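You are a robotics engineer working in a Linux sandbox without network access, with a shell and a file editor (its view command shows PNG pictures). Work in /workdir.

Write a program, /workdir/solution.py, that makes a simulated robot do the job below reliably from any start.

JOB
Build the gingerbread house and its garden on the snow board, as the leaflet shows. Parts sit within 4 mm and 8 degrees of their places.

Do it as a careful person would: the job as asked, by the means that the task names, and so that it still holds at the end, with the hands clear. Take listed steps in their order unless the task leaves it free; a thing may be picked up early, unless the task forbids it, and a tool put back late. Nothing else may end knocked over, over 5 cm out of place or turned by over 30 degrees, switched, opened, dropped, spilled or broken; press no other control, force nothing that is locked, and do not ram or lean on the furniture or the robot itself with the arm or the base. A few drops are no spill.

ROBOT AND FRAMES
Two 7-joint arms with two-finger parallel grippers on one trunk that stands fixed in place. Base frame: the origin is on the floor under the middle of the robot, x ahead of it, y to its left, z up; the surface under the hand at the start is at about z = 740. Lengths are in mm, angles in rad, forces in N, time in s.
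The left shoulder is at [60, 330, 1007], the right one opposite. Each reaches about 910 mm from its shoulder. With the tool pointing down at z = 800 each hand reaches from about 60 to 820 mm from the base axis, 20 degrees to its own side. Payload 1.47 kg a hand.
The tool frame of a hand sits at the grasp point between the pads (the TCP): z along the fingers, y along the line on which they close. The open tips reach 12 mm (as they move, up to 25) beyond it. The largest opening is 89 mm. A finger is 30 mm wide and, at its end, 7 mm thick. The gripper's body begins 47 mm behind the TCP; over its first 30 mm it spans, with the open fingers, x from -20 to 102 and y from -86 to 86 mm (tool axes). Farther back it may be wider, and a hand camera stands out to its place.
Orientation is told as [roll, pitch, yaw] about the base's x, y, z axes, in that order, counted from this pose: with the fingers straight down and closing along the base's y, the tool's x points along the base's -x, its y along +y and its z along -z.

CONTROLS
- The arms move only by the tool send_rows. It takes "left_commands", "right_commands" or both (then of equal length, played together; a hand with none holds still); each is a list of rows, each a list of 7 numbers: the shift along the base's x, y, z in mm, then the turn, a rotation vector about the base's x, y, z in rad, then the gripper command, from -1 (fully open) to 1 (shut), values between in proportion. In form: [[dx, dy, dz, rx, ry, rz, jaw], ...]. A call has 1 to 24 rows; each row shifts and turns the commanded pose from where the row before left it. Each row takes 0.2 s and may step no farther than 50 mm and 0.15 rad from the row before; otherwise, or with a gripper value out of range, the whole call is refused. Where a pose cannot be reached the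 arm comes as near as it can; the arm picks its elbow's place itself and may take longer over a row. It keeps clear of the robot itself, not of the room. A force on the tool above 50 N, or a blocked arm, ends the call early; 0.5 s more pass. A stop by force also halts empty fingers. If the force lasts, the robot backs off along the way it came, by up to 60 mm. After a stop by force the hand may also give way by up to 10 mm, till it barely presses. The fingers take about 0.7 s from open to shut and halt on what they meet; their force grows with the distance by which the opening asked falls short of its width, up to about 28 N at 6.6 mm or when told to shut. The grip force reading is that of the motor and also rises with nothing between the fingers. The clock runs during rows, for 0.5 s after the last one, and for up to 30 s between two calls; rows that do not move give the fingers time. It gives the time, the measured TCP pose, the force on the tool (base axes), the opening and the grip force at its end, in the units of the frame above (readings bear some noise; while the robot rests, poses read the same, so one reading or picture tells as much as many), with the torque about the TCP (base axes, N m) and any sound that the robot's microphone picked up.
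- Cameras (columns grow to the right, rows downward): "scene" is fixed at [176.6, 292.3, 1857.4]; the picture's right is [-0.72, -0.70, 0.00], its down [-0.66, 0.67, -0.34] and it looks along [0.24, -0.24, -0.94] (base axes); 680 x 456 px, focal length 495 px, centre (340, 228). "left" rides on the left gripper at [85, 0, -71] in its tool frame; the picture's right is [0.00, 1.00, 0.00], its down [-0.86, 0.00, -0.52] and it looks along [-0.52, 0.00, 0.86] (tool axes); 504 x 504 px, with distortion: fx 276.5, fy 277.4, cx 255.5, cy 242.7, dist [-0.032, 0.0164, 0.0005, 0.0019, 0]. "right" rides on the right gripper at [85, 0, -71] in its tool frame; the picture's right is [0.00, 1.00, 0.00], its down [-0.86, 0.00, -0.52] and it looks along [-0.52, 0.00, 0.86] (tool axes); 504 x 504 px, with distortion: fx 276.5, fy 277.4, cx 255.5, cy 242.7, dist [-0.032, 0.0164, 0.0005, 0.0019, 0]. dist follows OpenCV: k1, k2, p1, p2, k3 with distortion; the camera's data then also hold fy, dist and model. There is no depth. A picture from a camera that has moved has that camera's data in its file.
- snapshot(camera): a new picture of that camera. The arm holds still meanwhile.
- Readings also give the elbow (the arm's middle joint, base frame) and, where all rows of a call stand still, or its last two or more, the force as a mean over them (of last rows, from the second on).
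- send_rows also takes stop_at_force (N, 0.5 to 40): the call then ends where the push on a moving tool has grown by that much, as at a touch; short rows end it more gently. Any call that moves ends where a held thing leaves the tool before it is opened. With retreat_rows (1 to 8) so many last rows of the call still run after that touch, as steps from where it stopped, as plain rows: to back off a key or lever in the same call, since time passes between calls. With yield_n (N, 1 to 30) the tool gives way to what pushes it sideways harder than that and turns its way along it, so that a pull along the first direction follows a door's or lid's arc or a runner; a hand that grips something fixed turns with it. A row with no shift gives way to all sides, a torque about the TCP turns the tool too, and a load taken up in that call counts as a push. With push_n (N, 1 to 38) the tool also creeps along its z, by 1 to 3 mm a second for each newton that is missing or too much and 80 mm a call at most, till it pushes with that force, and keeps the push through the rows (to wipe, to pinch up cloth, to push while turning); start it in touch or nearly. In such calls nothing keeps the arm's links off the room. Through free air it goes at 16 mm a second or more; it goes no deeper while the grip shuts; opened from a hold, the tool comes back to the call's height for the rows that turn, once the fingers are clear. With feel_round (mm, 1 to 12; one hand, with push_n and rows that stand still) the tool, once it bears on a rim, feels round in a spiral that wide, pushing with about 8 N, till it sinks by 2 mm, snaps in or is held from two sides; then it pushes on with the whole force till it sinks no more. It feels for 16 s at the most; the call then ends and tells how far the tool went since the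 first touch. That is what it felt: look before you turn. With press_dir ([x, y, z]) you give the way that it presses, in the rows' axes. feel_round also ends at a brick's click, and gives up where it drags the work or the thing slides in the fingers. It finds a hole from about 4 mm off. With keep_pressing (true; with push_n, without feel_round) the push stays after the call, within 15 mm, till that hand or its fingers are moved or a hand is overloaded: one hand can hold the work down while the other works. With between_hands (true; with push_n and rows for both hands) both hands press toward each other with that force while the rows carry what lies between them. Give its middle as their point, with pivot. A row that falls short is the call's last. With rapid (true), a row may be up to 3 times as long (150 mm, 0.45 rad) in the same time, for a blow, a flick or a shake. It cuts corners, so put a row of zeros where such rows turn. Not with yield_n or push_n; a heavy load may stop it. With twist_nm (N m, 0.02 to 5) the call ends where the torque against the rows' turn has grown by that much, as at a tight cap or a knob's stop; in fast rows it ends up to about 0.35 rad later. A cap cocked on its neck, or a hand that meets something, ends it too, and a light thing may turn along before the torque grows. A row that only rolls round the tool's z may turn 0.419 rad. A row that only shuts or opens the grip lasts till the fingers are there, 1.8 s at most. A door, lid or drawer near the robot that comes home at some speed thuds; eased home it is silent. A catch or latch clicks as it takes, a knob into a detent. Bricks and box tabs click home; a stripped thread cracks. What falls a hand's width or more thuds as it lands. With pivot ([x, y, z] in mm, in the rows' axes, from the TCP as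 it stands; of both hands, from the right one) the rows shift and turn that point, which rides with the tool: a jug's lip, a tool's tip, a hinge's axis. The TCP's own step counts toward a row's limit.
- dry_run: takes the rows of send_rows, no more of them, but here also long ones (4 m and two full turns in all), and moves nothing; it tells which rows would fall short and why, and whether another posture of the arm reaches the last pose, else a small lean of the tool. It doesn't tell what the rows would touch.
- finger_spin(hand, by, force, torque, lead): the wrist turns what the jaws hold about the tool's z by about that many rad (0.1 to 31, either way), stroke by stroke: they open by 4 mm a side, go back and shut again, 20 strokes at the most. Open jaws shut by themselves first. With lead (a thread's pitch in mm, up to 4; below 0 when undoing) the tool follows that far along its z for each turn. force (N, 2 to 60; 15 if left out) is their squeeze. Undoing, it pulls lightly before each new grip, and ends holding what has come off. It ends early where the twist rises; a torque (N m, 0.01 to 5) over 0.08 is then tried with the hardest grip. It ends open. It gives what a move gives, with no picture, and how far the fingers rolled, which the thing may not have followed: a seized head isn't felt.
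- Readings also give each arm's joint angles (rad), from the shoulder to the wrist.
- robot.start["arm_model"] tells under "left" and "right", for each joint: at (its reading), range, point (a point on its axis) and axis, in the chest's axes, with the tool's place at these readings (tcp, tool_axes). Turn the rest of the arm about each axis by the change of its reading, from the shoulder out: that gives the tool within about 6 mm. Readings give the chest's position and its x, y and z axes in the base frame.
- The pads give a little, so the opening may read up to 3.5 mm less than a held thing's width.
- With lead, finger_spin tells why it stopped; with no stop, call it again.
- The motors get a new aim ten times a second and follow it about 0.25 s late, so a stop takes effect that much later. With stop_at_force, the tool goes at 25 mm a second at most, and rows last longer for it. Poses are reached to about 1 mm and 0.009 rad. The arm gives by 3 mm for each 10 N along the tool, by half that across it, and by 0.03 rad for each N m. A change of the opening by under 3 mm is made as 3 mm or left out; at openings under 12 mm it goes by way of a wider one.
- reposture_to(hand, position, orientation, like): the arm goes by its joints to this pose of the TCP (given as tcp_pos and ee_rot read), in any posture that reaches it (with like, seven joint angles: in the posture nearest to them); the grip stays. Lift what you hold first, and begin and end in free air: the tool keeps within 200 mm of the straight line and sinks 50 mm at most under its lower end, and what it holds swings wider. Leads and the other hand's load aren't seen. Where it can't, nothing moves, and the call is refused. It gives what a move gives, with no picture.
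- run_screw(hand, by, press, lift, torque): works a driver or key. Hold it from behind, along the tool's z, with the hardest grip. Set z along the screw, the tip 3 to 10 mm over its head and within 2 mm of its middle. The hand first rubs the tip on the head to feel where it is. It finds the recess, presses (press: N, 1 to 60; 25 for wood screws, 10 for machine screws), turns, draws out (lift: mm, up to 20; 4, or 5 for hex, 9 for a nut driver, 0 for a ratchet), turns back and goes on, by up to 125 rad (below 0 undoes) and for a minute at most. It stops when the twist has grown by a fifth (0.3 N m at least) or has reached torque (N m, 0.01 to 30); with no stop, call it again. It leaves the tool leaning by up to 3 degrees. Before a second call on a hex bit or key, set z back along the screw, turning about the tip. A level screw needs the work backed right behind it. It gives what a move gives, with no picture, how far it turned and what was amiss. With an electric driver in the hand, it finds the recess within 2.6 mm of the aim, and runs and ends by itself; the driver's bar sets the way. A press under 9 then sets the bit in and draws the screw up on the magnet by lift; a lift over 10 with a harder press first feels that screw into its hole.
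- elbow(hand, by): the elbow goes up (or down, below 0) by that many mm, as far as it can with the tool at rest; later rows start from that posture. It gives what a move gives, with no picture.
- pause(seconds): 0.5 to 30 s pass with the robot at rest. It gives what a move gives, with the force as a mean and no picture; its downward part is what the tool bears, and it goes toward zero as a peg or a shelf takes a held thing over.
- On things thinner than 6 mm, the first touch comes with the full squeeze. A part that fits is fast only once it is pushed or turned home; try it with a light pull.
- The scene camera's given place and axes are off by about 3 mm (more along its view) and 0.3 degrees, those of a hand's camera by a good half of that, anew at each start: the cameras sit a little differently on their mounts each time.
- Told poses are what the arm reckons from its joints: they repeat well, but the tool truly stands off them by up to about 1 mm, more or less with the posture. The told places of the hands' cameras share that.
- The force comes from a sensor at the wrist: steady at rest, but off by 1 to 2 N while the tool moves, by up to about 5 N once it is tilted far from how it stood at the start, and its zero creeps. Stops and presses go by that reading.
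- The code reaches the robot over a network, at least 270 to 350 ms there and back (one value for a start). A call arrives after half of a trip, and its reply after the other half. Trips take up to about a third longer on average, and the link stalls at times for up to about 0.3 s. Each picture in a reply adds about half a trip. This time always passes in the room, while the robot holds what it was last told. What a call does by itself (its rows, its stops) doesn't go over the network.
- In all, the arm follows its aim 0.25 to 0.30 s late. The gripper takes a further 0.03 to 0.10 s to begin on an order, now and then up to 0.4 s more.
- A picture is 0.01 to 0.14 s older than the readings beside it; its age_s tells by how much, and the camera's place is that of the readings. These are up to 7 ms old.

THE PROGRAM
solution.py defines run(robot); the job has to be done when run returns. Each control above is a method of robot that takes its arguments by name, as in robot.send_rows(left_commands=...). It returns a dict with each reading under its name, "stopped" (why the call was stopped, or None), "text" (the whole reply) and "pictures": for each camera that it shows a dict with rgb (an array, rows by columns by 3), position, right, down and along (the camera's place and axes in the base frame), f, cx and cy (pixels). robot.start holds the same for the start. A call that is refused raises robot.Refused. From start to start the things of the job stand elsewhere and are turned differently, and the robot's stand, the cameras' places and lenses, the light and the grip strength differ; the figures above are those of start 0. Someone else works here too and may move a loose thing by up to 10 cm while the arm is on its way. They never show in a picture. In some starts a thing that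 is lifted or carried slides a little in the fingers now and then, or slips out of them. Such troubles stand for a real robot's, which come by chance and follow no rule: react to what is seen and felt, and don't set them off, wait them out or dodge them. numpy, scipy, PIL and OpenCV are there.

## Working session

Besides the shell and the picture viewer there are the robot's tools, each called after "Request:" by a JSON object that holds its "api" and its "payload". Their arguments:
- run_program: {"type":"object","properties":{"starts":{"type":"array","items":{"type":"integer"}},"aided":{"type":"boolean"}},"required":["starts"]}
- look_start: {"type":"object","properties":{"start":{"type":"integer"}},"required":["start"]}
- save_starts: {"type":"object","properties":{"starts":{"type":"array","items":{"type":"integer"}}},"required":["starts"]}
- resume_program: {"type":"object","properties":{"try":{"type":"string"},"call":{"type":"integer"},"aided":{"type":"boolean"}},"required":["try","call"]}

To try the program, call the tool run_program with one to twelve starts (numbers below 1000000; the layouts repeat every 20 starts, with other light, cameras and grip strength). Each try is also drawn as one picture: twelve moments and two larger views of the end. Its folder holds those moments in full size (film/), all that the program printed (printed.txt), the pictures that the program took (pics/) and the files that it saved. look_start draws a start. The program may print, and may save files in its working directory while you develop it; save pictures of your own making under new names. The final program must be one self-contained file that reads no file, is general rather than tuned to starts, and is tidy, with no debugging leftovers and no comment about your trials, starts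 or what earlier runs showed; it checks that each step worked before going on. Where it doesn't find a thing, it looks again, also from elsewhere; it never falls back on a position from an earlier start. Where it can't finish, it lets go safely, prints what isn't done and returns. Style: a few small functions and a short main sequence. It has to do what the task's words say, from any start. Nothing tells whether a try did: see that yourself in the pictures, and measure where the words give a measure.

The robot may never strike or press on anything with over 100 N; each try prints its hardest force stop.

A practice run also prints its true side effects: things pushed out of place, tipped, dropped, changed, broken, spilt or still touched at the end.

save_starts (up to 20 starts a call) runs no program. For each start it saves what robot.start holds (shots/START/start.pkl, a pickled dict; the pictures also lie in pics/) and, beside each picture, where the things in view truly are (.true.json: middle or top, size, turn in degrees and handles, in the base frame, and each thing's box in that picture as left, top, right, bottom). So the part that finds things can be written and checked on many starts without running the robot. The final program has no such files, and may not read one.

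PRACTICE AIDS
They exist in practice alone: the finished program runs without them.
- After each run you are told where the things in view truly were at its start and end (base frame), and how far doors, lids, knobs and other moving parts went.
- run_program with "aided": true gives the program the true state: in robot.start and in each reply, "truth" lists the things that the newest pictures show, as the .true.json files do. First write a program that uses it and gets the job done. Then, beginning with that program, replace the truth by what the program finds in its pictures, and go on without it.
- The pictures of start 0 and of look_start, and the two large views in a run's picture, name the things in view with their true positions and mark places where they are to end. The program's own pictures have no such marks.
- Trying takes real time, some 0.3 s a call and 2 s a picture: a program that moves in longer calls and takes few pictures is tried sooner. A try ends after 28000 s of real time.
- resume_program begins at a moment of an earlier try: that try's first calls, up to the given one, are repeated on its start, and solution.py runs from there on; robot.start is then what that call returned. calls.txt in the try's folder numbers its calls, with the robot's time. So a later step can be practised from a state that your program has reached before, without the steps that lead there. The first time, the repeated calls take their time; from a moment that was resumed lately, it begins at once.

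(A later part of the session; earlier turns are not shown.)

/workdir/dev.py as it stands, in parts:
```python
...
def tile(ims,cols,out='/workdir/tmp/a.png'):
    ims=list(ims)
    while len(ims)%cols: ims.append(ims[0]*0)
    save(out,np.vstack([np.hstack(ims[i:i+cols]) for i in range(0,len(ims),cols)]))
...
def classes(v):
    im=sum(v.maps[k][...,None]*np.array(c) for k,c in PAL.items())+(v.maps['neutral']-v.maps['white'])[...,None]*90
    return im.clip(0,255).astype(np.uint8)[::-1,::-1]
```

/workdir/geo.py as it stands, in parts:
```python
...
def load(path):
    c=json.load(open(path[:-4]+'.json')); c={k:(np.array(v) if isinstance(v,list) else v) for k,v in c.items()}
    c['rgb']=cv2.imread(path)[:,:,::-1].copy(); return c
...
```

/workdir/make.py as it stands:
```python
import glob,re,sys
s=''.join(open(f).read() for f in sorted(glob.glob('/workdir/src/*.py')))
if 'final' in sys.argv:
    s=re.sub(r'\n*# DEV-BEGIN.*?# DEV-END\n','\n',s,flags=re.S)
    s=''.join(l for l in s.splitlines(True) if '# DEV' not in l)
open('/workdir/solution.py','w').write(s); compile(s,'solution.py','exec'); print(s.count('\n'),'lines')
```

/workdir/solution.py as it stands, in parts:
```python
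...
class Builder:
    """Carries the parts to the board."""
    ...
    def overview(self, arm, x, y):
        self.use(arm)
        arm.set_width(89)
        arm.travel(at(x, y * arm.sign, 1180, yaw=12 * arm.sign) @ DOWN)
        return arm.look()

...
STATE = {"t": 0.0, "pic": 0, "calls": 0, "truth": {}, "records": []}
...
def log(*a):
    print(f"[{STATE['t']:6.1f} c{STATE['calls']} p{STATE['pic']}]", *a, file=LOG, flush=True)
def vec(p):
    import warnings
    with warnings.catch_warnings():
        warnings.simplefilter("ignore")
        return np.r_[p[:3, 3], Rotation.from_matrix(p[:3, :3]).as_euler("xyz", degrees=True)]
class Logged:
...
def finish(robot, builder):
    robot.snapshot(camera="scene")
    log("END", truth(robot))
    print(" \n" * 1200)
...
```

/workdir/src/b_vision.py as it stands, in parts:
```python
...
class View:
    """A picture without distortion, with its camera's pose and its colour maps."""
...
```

```bash
cd /workdir && cat src/e_job.py src/f_dev.py t6.py
```

```text
# ---------------------------------------------------------------- finding things

LOOSE, ON_BOARD = [8, 8, 1, 0.2, 0.2, 5], [2, 2, 3, 3, 3, 3]
IN_RACK, IN_HAND = [1, 0.7, 0.5, 0.7, 0.5, 0.5], [1.5, 0.3, 1.5, 0.7, 2, 1]


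class Scene:
    """Where the things are, as far as the pictures have shown."""

    def __init__(self):
        self.board = Thing("snow board", [BOARD], at(z=BOARD_Z))
        racks = [Thing("wall rack", [WALL_RACK], at(z=RACK_Z)), Thing("garden rack", [GARDEN_RACK], at(z=RACK_Z))]
        self.parts = parts_in_order(*racks)
        self.things = [self.board, *racks, *self.parts, Thing("leaflet", [LEAFLET], at(z=TABLE_Z), tints=("baked",))]

    def known(self, but=None):
        return [t for t in self.things if t is not but and (t.base if isinstance(t.base, Thing) else t).found]

    def in_front(self, view, thing):
        """A mask of the hand and of the parts that may hide a thing or be taken for it."""
        def distance(t):
            return np.linalg.norm(t.middle - view.pose[:3, 3])

        parts = [t for t in self.known(but=thing) if isinstance(t, Part) and (
            t.base is thing or distance(t) < distance(thing) or t.solids[0].colour == thing.solids[0].colour)]
        return view.hidden_by([view.hand, *((s, t.pose) for t in parts for s in t.solids)])

    def marks(self, thing):
        """Points of a thing and of what stands on it by colour, and points of the table around it."""
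        plan, marks = inv(level(thing.pose, 0)), {}
        for t in [thing, *(p for p in self.parts if p.base is thing)]:
            for solid in t.solids:
                for colour in (solid.colour, *t.tints):
                    marks.setdefault(colour, []).extend(carry(plan @ t.pose, solid.inside))
        own = carry(plan @ thing.pose, thing.solids[0].points)
        low, high = own.min(0) - 9, own.max(0) + 9
        marks["blue"] = Solid("blue", box(*low[:2], TABLE_Z + 8, *high[:2], TABLE_Z + 8)).points
        return {colour: np.random.default_rng(0).permutation(points)[:80] for colour, points in marks.items()}

    def measure(self, view, thing, slack, frame=None):
        """The pose near the known one that fits a picture, and the share of its outline that shows."""
        floor = BOARD_Z + 1 if isinstance(thing.base, Thing) else 0.0
        return fit(view, thing.solids, thing.pose, slack, self.in_front(view, thing), frame, floor=floor)

    def trial(self, view, thing, pose):
        """Fits a loose thing near a pose; gives how well it and what it holds show there, and the pose."""
        thing.local = pose
        thing.local, share = self.measure(view, thing, LOOSE, level(pose, pose[2, 3]))
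        return np.mean([share, *(self.measure(view, p, IN_RACK)[1] for p in self.parts if p.base is thing)]), thing.local

    def find(self, views, thing, near, radius):
        """Searches pictures for a thing that lies on the table; tells whether it was found."""
        thing.found, before, results = False, thing.pose, []
        others = [(s, t.pose) for t in self.known() if t is not self.board or not isinstance(thing, Part)
                  for s in t.solids]
        marks, thing.found = self.marks(thing), True
        for view in views:
            place, score = search(view, view.hidden_by([view.hand, *others]), marks, near, radius)
            share, pose = max((self.trial(view, thing, p @ inv(level(before, 0)) @ before) for p in both_ways(place)),
                              key=lambda trial: trial[0])
            log(f"   find {thing.name} {vec(pose)} score {score:.2f} share {share:.2f}")  # DEV
            results.append((score * share, pose))
        score, pose = max(results, key=lambda result: result[0])
        thing.found = score > 0.15
        thing.local = pose if thing.found else before
        return thing.found

    def confirm(self, view, thing, slack, frame=None):
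        """Measures a thing near where it should be; tells whether the picture shows it there."""
        pose, share = self.measure(view, thing, slack, frame)
        log(f"   fit {thing.name} d {vec(inv(thing.pose) @ pose)} share {share:.2f} n {fit.total}")  # DEV
        record(view, thing, pose, self.in_front(view, thing), BOARD_Z + 1 if isinstance(thing.base, Thing) else 0.0)  # DEV
        if share > 0.4:
            thing.put(pose, thing.base)
        return share > 0.4

    def clearance(self, tool, width, but):
        """The least gap between a hand and the things around it."""
        points = np.vstack([carry(inv(tool) @ t.pose, np.r_[s.points[::2], s.inside[::2]])
                            for t in self.known(but) for s in t.solids])
        boxes = hand_boxes(width)[:, None]
        gaps = np.linalg.norm(np.maximum(0, np.maximum(boxes[..., :3] - points, points - boxes[..., 3:])), axis=2)
        body = carry(tool, Solid("black", *(box(*b) for b in boxes[4:, 0]), spacing=500).points)
        return min(gaps.min(), body[:, 2].min() - TABLE_Z - 15)


# ---------------------------------------------------------------- building

SIDESTEPS = [0, 0, 0.7, -0.7, 1.3, -1.3, 0, 2, -2]


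class Builder:
    """Carries the parts to the board."""

    def __init__(self, robot):
        self.arms, self.scene = [Arm(robot, "left"), Arm(robot, "right")], Scene()

    def use(self, arm):
        for other in self.arms:
            if other is not arm:
                other.park()

    def overview(self, arm, x, y):
        self.use(arm)
        arm.set_width(89)
        arm.travel(at(x, y * arm.sign, 1180, yaw=12 * arm.sign) @ DOWN)
        return arm.look()

    def survey(self):
        """Finds everything on the table, from further places if need be."""
        for x, y in ((375, 170), (450, 100), (300, 100)):
            views = [self.overview(arm, x, y) for arm in self.arms[::-1]]
            for thing in self.scene.things:
                if thing.base is None and not thing.found:
                    self.scene.find(views, thing, (520, 0), 650)
            if len(self.scene.known()) == len(self.scene.things):
                break
        roofs = [p for p in self.scene.parts if p.solids[0] is ROOF]
        if (roofs[0].middle[1] > roofs[1].middle[1]) != (self.scene.board.pose[1, 0] < 0):
            roofs[0].goals, roofs[1].goals = roofs[1].goals, roofs[0].goals

    def cost(self, arm, part, tool):
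        gap = self.scene.clearance(tool, part.width + 8, part)
        strain = arm.posture(tool)[1] + arm.posture(lifted(tool, 70))[1]
        return strain + np.exp(-gap / 3) if gap > 1 else np.inf

    def plan(self, part):
        """The arm, the grip and the way round that suit both ends of a part's way best."""
        options = []
        for arm in self.arms:
            for rank, hold in enumerate(part.grips):
                taking = self.cost(arm, part, part.pose @ hold) + 0.15 * (rank % (len(part.grips) // 2))
                options += [(taking + self.cost(arm, part, self.scene.board.pose @ goal @ hold), arm, hold, goal)
                            for goal in part.goals if taking < np.inf]
        cost, *choice = min(options, key=lambda o: o[0], default=[np.inf])
        if cost == np.inf:
            raise Failure("no grip reaches both its place and its goal")
        log(f"  plan {part.name}: {choice[0].side} cost {cost:.2f} grip {vec(choice[1] @ DOWN)} goal {vec(choice[2])}")  # DEV
        return choice

    def locate(self, arm, thing):
        """Measures a loose thing from where the hand is, and searches for it if it has been moved."""
        view = arm.look()
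        if not (self.scene.confirm(view, thing, LOOSE, level(thing.pose, thing.pose[2, 3]))
                or self.scene.find([view], thing, thing.middle[:2], 130)):
            self.survey()
            if not thing.found:
                raise Failure(f"the {thing.name} is not to be seen")
            return None
        return view

    def approach(self, part):
        """Brings a hand over a part, till the part is seen where the hand expects it."""
        for _ in range(4):
            arm, hold, goal = self.plan(part)
            self.use(arm)
            arm.set_width(part.width + 14)
            expected = part.pose
            arm.travel(lifted(expected @ hold, 70))
            view = self.locate(arm, part.base or part)
            gap, angle = apart(expected, part.pose)
            if view and gap < 15 and angle < 15:
                if part.base:
                    self.scene.confirm(view, part, IN_RACK)
                return arm, hold, goal
        raise Failure("it does not stay in place")

    def pick(self, arm, part, hold):
        tool = part.pose @ hold
        arm.move(lifted(tool, 45))
        if arm.feel(tool, force=3):
            raise Failure("the fingers met something on the way down")
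        arm.move(tool)
        arm.set_width(part.width + 4, part.width - 3)
        log(f"   gripped width {arm.width} force {arm.reply[arm.side + '_gripper_force']} F {arm.reply[arm.side + '_contact_force']}")  # DEV
        if abs(arm.width - part.width - 0.3) > 2:
            raise Failure("the fingers missed it")
        part.base, part.local = arm, inv(hold)
        arm.move(lifted(arm.pose, 16), step=4)

    def aim(self, arm, part):
        """Measures the board and the held part in one picture."""
        view = arm.look()
        self.scene.confirm(view, self.scene.board, [3, 3, 1.5, 0.3, 0.3, 1.5])
        self.scene.confirm(view, part, IN_HAND, arm.pose @ at(z=15))

    def insert(self, arm, part, goal):
        def tool(height, aside=0.0):
            return self.scene.board.pose @ goal @ at(y=aside, z=height) @ inv(part.local)

        arm.travel(lifted(tool(part.depth + 6), 60))
        self.aim(arm, part)
        arm.move(lifted(tool(part.depth + 6), 25))
        if arm.feel(tool(part.depth + 6)):
            raise Failure("it met something on the way down")
        for aside in SIDESTEPS:
            self.aim(arm, part)
            arm.move(tool(part.depth + 2.5, aside))
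            arm.feel(tool(part.depth - 4, aside), step=1.5) or arm.feel(tool(-6, aside), step=3)
            short = (inv(self.scene.board.pose @ goal) @ part.pose)[2, 3]
            log(f"   aside {aside} at {vec(inv(self.scene.board.pose @ goal) @ part.pose)} F {arm.reply[arm.side + '_contact_force']}")  # DEV
            if short < 5:
                return
            arm.move(tool(part.depth + 6, aside), step=8)
        raise Failure("it does not go in")

    def release(self, arm, part, base):
        part.put(part.pose, base)
        arm.set_width(part.width + 9)
        arm.move(arm.pose @ at(z=-30) if part.solids[0] is ROOF else lifted(arm.pose, 30), step=10)
        arm.move(lifted(arm.pose, 40))

    def build(self, part):
        arm, hold, goal = self.approach(part)
        self.pick(arm, part, hold)
        self.insert(arm, part, goal)
        self.release(arm, part, self.scene.board)
        view = arm.look()
        part.local = goal
        self.scene.confirm(view, self.scene.board, [3, 3, 1.5, 0.3, 0.3, 1.5])
        self.scene.confirm(view, part, ON_BOARD)


def run(robot):
    robot = Logged(robot)  # DEV
    builder = Builder(robot)
    builder.survey()
    for part in builder.scene.parts:
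        log(f"== {part.name}")  # DEV
        try:
            builder.build(part)
        except (Failure, robot.Refused) as trouble:
            print(f"The {part.name} is not built in: {trouble}")
            log(truth(robot))  # DEV
            arm = part.base if isinstance(part.base, Arm) else None  # DEV
            if arm: builder.release(arm, part, None)  # DEV
    for arm in builder.arms:
        arm.park()
    finish(robot, builder)  # DEV


# DEV-BEGIN
import os, pickle
np.set_printoptions(precision=2, suppress=True, linewidth=200)
STATE = {"t": 0.0, "pic": 0, "calls": 0, "truth": {}, "records": []}
LOG = open("log.txt", "w") if os.environ.get("NOLOG") is None else None
def log(*a):
    print(f"[{STATE['t']:6.1f} c{STATE['calls']} p{STATE['pic']}]", *a, file=LOG, flush=True)
def vec(p):
    import warnings
    with warnings.catch_warnings():
        warnings.simplefilter("ignore")
        return np.r_[p[:3, 3], Rotation.from_matrix(p[:3, :3]).as_euler("xyz", degrees=True)]
class Logged:
    def __init__(s, robot): s.robot, s.start, s.Refused = robot, robot.start, robot.Refused
    def __getattr__(s, name):
        def call(**kw):
            STATE["calls"] += 1
            r = getattr(s.robot, name)(**kw)
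            STATE["t"] = r.get("t", STATE["t"])
            if name == "snapshot":
                STATE["pic"] += 1
                if r.get("truth"): STATE["truth"] = r["truth"]
            if r["stopped"] and "as much as was asked" not in r["stopped"]: log("   STOP", name, r["stopped"])
            extra = [l for l in r["text"].split("\n") if l and not l.startswith(("t:", "left_", "right_", "chest", "stopped", "every row"))]
            if extra and name not in ("snapshot", "dry_run"): log("   TEXT", [e[:200] for e in extra])
            return r
        return call
def truth(robot): return [(t["name"], t["centre"], t["yaw"], t["tilt"]) for t in STATE["truth"]]
def record(view, thing, pose, hidden, floor):
    dots = []
    for solid in thing.solids:
        p, uv, n = outline(view, solid, pose, hidden, floor)
        if len(p):
            o, c = edge_offsets(view, solid.colour, uv, n, 2)
            dots.append(np.c_[uv, c & (np.abs(o) < 1)].astype(np.float32))
    STATE["records"].append(dict(pic=STATE["pic"], name=thing.name, prior=thing.pose, pose=pose, view=view.pose, tool=view.hand[1],
                                 dots=np.vstack(dots) if dots else np.zeros((0, 3)), hidden=np.packbits(hidden > 0), floor=floor))
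    pickle.dump(STATE["records"], open("records.pkl", "wb"))
def finish(robot, builder):
    robot.snapshot(camera="scene")
    log("END", truth(robot))
    print(" \n" * 1200)
# DEV-END
from dev import *
B=Builder(Fake(0)); views=[]
for a,f in zip(B.arms,('014_left','021_right')):
    v=View(load(f'runs/011_start0/pics/{f}.png'),a.mount); v.hand=hand_solid(89),at(375,170*a.sign,1180)@DOWN; views.append(v)
t=time.time()
for th in B.scene.things:
    if th.base is None: B.scene.find(views,th,(520,0),650)
print(time.time()-t)
```

View /workdir/start0/pics/000_scene.png

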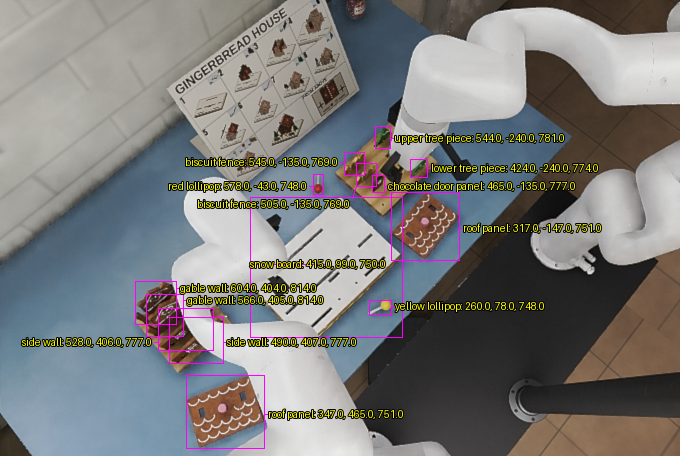

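```bash
cd /workdir && cat t7.py sheet.py geo.py; python3 t6.py; ls runs; ls runs/011_start0/pics | head -80
```

```text
from dev import *
ims=[]
for f in ('runs/011_start0/pics/014_left','runs/011_start0/pics/021_right'):
    v=View(load(f+'.png')); ims+=[v.rgb.astype(np.uint8)[::-1,::-1],classes(v)]
for n,s in ((3,'left'),(7,'right'),(9,'left'),(12,'right')):
    v=View(load(f'shots/{n}/pics/000_{s}.png')); ims+=[v.rgb.astype(np.uint8)[::-1,::-1],classes(v)]
tile(ims,4)
import sys,glob
from geo import *
def sheet(d,sel=None,size=280,cols=6,out='tmp/a.png'):
    fs=sorted(f for f in glob.glob(d+'/pics/*.png') if 'scene' not in f and not f.split('/')[-1].startswith('000'))
    if sel: fs=[f for f in fs if sel(int(f.split('/')[-1].split('_')[0]))]
    ims=[]
    for f in fs:
        im=cv2.resize(cv2.imread(f)[::-1,::-1,::-1],(size,size),interpolation=cv2.INTER_AREA).copy()
        cv2.putText(im,f.split('/')[-1][:5],(5,20),0,.6,(255,0,0),2); ims.append(im)
    while len(ims)%cols: ims.append(ims[0]*0)
    save(out,np.vstack([np.hstack(ims[i:i+cols]) for i in range(0,len(ims),cols)]))
if __name__=='__main__':
    a=sys.argv
    lo,hi=(int(a[2]),int(a[3])) if len(a)>3 else (0,9999)
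    sheet(a[1],lambda n:lo<=n<=hi,int(a[4]) if len(a)>4 else 280,int(a[5]) if len(a)>5 else 6)
import numpy as np, cv2, json, pickle
def load(path):
    c=json.load(open(path[:-4]+'.json')); c={k:(np.array(v) if isinstance(v,list) else v) for k,v in c.items()}
    c['rgb']=cv2.imread(path)[:,:,::-1].copy(); return c
def KD(c):
    K=np.array([[c['f'],0,c['cx']],[0,c.get('fy',c['f']),c['cy']],[0,0,1.]]); return K,np.array(c.get('dist',np.zeros(5)),float)
def Rm(c): 
    R=np.array([c['right'],c['down'],c['along']],float); u,_,v=np.linalg.svd(R); return u@v
def proj(c,P):
    P=np.asarray(P,float); q=(P.reshape(-1,3)-c['position'])@Rm(c).T
    K,D=KD(c); x=q[:,0]/q[:,2]; y=q[:,1]/q[:,2]; r2=x*x+y*y
    k=1+D[0]*r2+D[1]*r2*r2
    xd=x*k+2*D[2]*x*y+D[3]*(r2+2*x*x); yd=y*k+D[2]*(r2+2*y*y)+2*D[3]*x*y
    return np.stack([K[0,0]*xd+K[0,2],K[1,1]*yd+K[1,2]],-1).reshape(P.shape[:-1]+(2,))
def rays(c,uv):
    K,D=KD(c); n=cv2.undistortPoints(np.asarray(uv,float).reshape(-1,1,2),K,D).reshape(-1,2)
    return np.c_[n,np.ones(len(n))]@Rm(c)
def hit(c,uv,z):
    d=rays(c,uv); return c['position']+d*((z-c['position'][2])/d[:,2])[:,None]
def rect(c,o,ex,ey,xr,yr,s):
    xs=np.arange(xr[0],xr[1],1/s); ys=np.arange(yr[1],yr[0],-1/s)
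    X,Y=np.meshgrid(xs,ys); P=np.array(o)+X[...,None]*np.array(ex)+Y[...,None]*np.array(ey)
    uv=proj(c,P).astype(np.float32)
    return cv2.remap(c['rgb'],uv[...,0],uv[...,1],cv2.INTER_CUBIC)
def grid(im,xr,yr,s,step=10):
    im=im.copy(); ov=im.copy()
    for x in range(int(np.ceil(xr[0]/step))*step,int(xr[1])+1,step):
        u=int(round((x-xr[0])*s)); cv2.line(ov,(u,0),(u,im.shape[0]),(0,255,255),1); cv2.putText(im,str(x),(u+1,10),0,.35,(255,255,0),1);cv2.putText(ov,str(x),(u+1,10),0,.35,(255,255,0),1)
    for y in range(int(np.ceil(yr[0]/step))*step,int(yr[1])+1,step):
        v=int(round((yr[1]-y)*s)); cv2.line(ov,(0,v),(im.shape[1],v),(0,255,255),1); cv2.putText(im,str(y),(1,v-1),0,.35,(255,255,0),1);cv2.putText(ov,str(y),(1,v-1),0,.35,(255,255,0),1)
    return cv2.addWeighted(im,.75,ov,.25,0)
def save(p,im): cv2.imwrite(p,np.ascontiguousarray(im[:,:,::-1]) if im.ndim==3 else im)
[   0.0 c0 p0]    find snow board [371.52 101.23 759.07  -0.01  -0.03  88.25] score 0.85 share 0.37
[   0.0 c0 p0]    find snow board [363.23  48.82 759.91  -0.02  -0.02 178.24] score 0.86 share 0.23
[   0.0 c0 p0]    find wall rack [550.95 392.64 758.03   0.    -0.    90.03] score 0.78 share 0.14
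[   0.0 c0 p0]    find wall rack [ 289.01 -152.7   757.99   -0.      0.      3.55] score 0.64 share 0.10
[   0.0 c0 p0]    find garden rack [ 485.59 -189.74  757.85   -0.      0.02  -90.7 ] score 0.84 share 0.49
[   0.0 c0 p0]    find garden rack [ 485.78 -191.94  758.     -0.01   -0.01  -90.45] score 0.87 share 0.44
[   0.0 c0 p0]    find roof panel [ 346.63  466.63  739.92   -0.03   -0.07 -114.54] score 0.89 share 0.72
[   0.0 c0 p0]    find roof panel [ 315.54 -148.57  740.18    0.     -0.01  -85.57] score 0.87 share 0.65
[   0.0 c0 p0]    find roof panel [ 316.05 -146.35  739.92   -0.01    0.08  -85.83] score 0.88 share 0.74
[   0.0 c0 p0]    find roof panel [ 315.54 -148.57  740.18    0.     -0.01  -85.57] score 0.87 share 0.65
[   0.0 c0 p0]    find candy stick [566.06 -29.89 757.99   0.     0.   -51.38] score 0.64 share 0.23
[   0.0 c0 p0]    find candy stick [566.66 -37.76 758.    -0.     0.   -60.08] score 0.57 share 0.19
[   0.0 c0 p0]    find red lollipop [564.89 -31.37 750.98  -0.    78.   131.81] score 0.95 share 0.69
[   0.0 c0 p0]    find red lollipop [564.11 -33.8  750.98   0.    78.   132.79] score 0.81 share 0.68
[   0.0 c0 p0]    find yellow lollipop [ 253.59   64.11  750.93   -0.     78.   -109.78] score 0.99 share 0.95
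[   0.0 c0 p0]    find yellow lollipop [ 252.82   62.82  750.99    0.     78.   -110.75] score 0.96 share 0.88
[   0.0 c0 p0]    find leaflet [524.85 173.64 740.02   0.01   0.    88.17] score 0.42 share 0.24
[   0.0 c0 p0]    find leaflet [ 754.92 -138.31  740.01    0.     -0.    -82.76] score 0.40 share 0.09
3.092006206512451
002_start1
003_start0
004_start0
005_start0
006_start0
007_start0
008_start0
009_start0
010_start0
010_start5
011_start0
000_left.json
000_left.png
000_right.json
000_right.png
000_scene.json
000_scene.png
009_scene.json
009_scene.png
010_left.json
010_left.png
011_right.json
011_right.png
014_left.json
014_left.png
016_left.json
016_left.png
019_left.json
019_left.png
021_right.json
021_right.png
024_right.json
024_right.png
027_right.json
027_right.png
```

```bash
cd /workdir && cat > t8.py <<'E'
from dev import *
ims=[]
for f in ('runs/011_start0/pics/014_left','runs/011_start0/pics/021_right'):
    v=View(load(f+'.png')); ims+=[cv2.resize(i,None,fx=1.5,fy=1.5,interpolation=cv2.INTER_CUBIC) for i in (np.ascontiguousarray(v.rgb.astype(np.uint8)[::-1,::-1]),np.ascontiguousarray(classes(v)))]
tile(ims,2)
E
python3 t8.py
```

```text
(no output)
```

View /workdir/tmp/a.png

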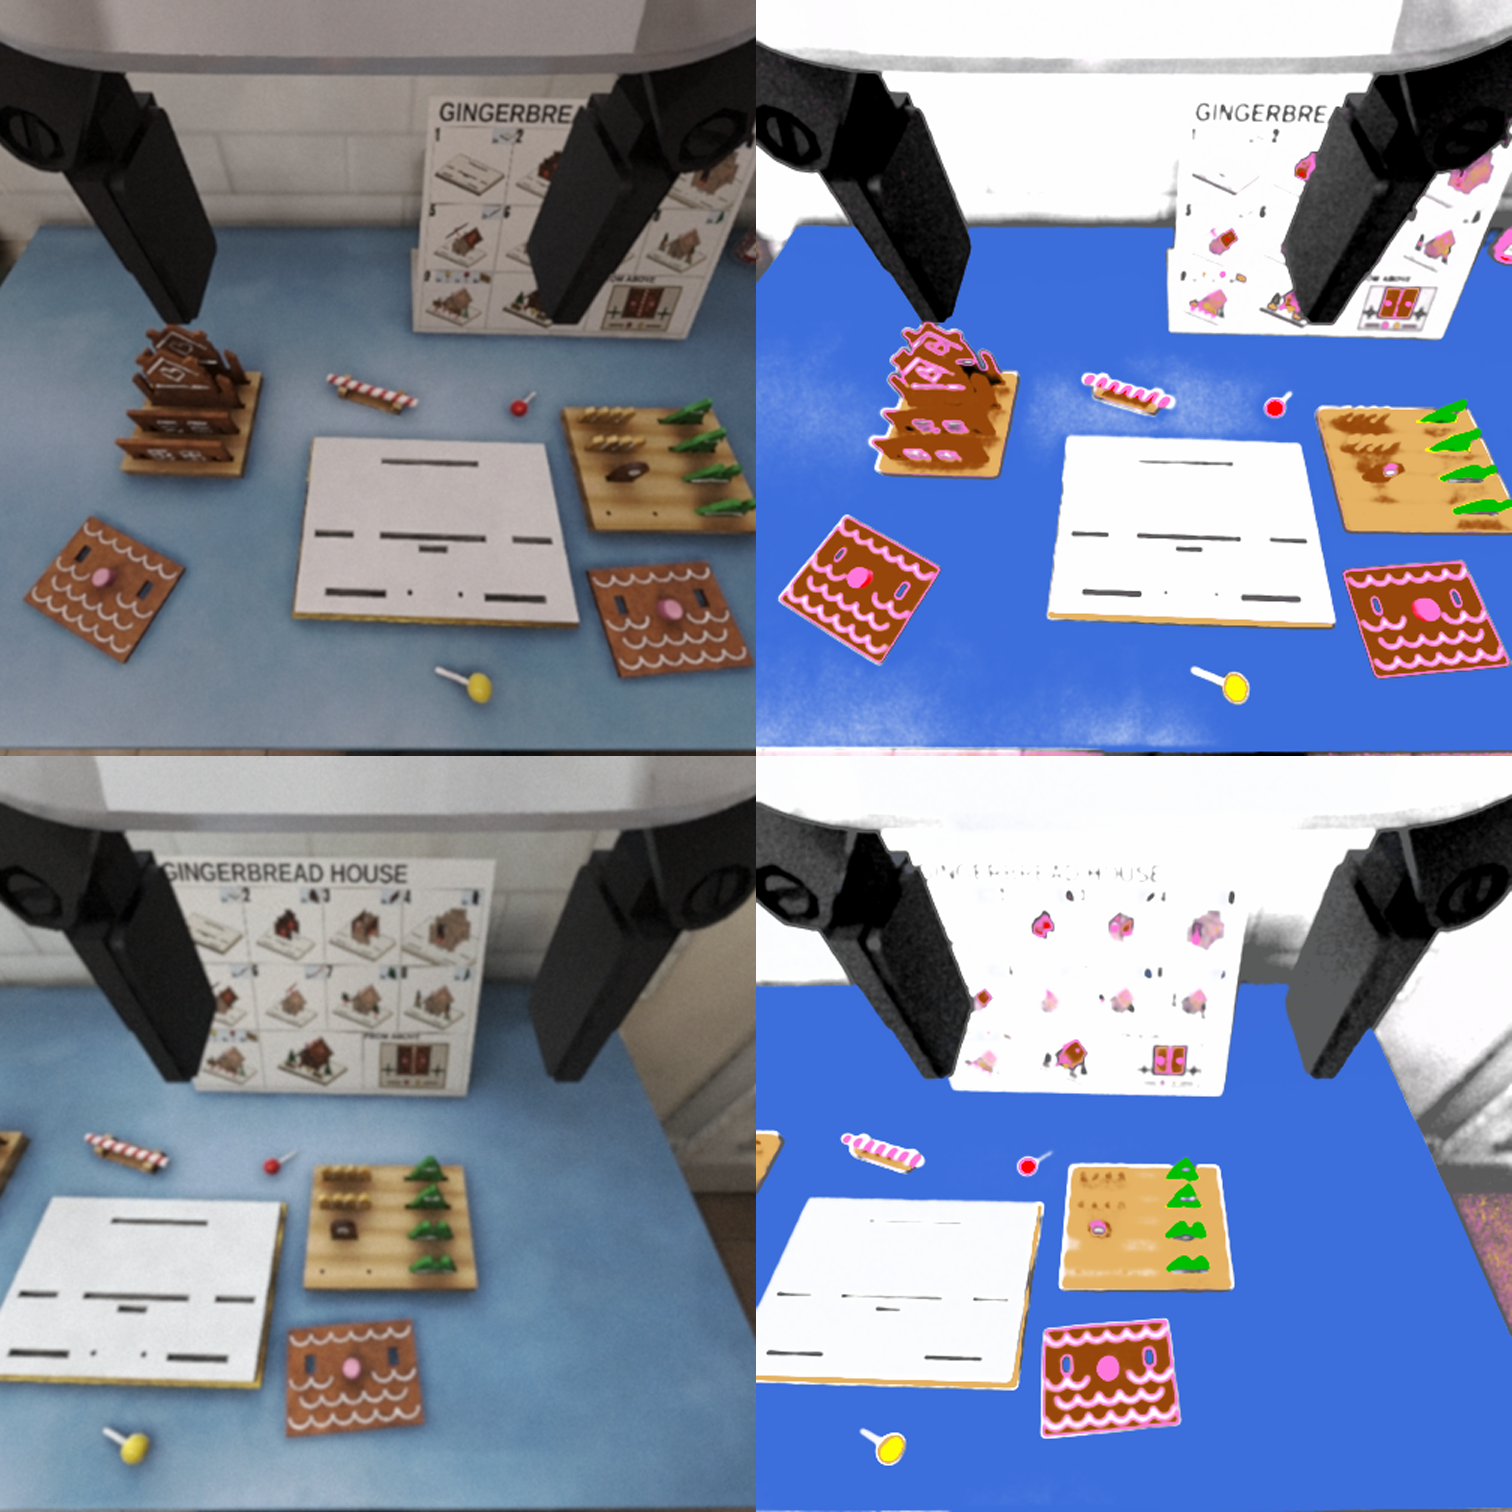

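```bash
cd /workdir && python3 make.py && cat >> solution.py <<'E'

def run(robot):
    robot = Logged(robot)
    b = Builder(robot)
    out = []
    for arm in b.arms[::-1]:
        v = b.overview(arm, 375, 170)
        log(arm.side, vec(arm.mount), arm.trust)
        out.append(dict(pic=STATE["pic"], side=arm.side, tool=arm.pose, mount=arm.mount))
    pickle.dump(out, open("survey.pkl", "wb"))
    finish(robot, b)
E
```

```text
862 lines
```

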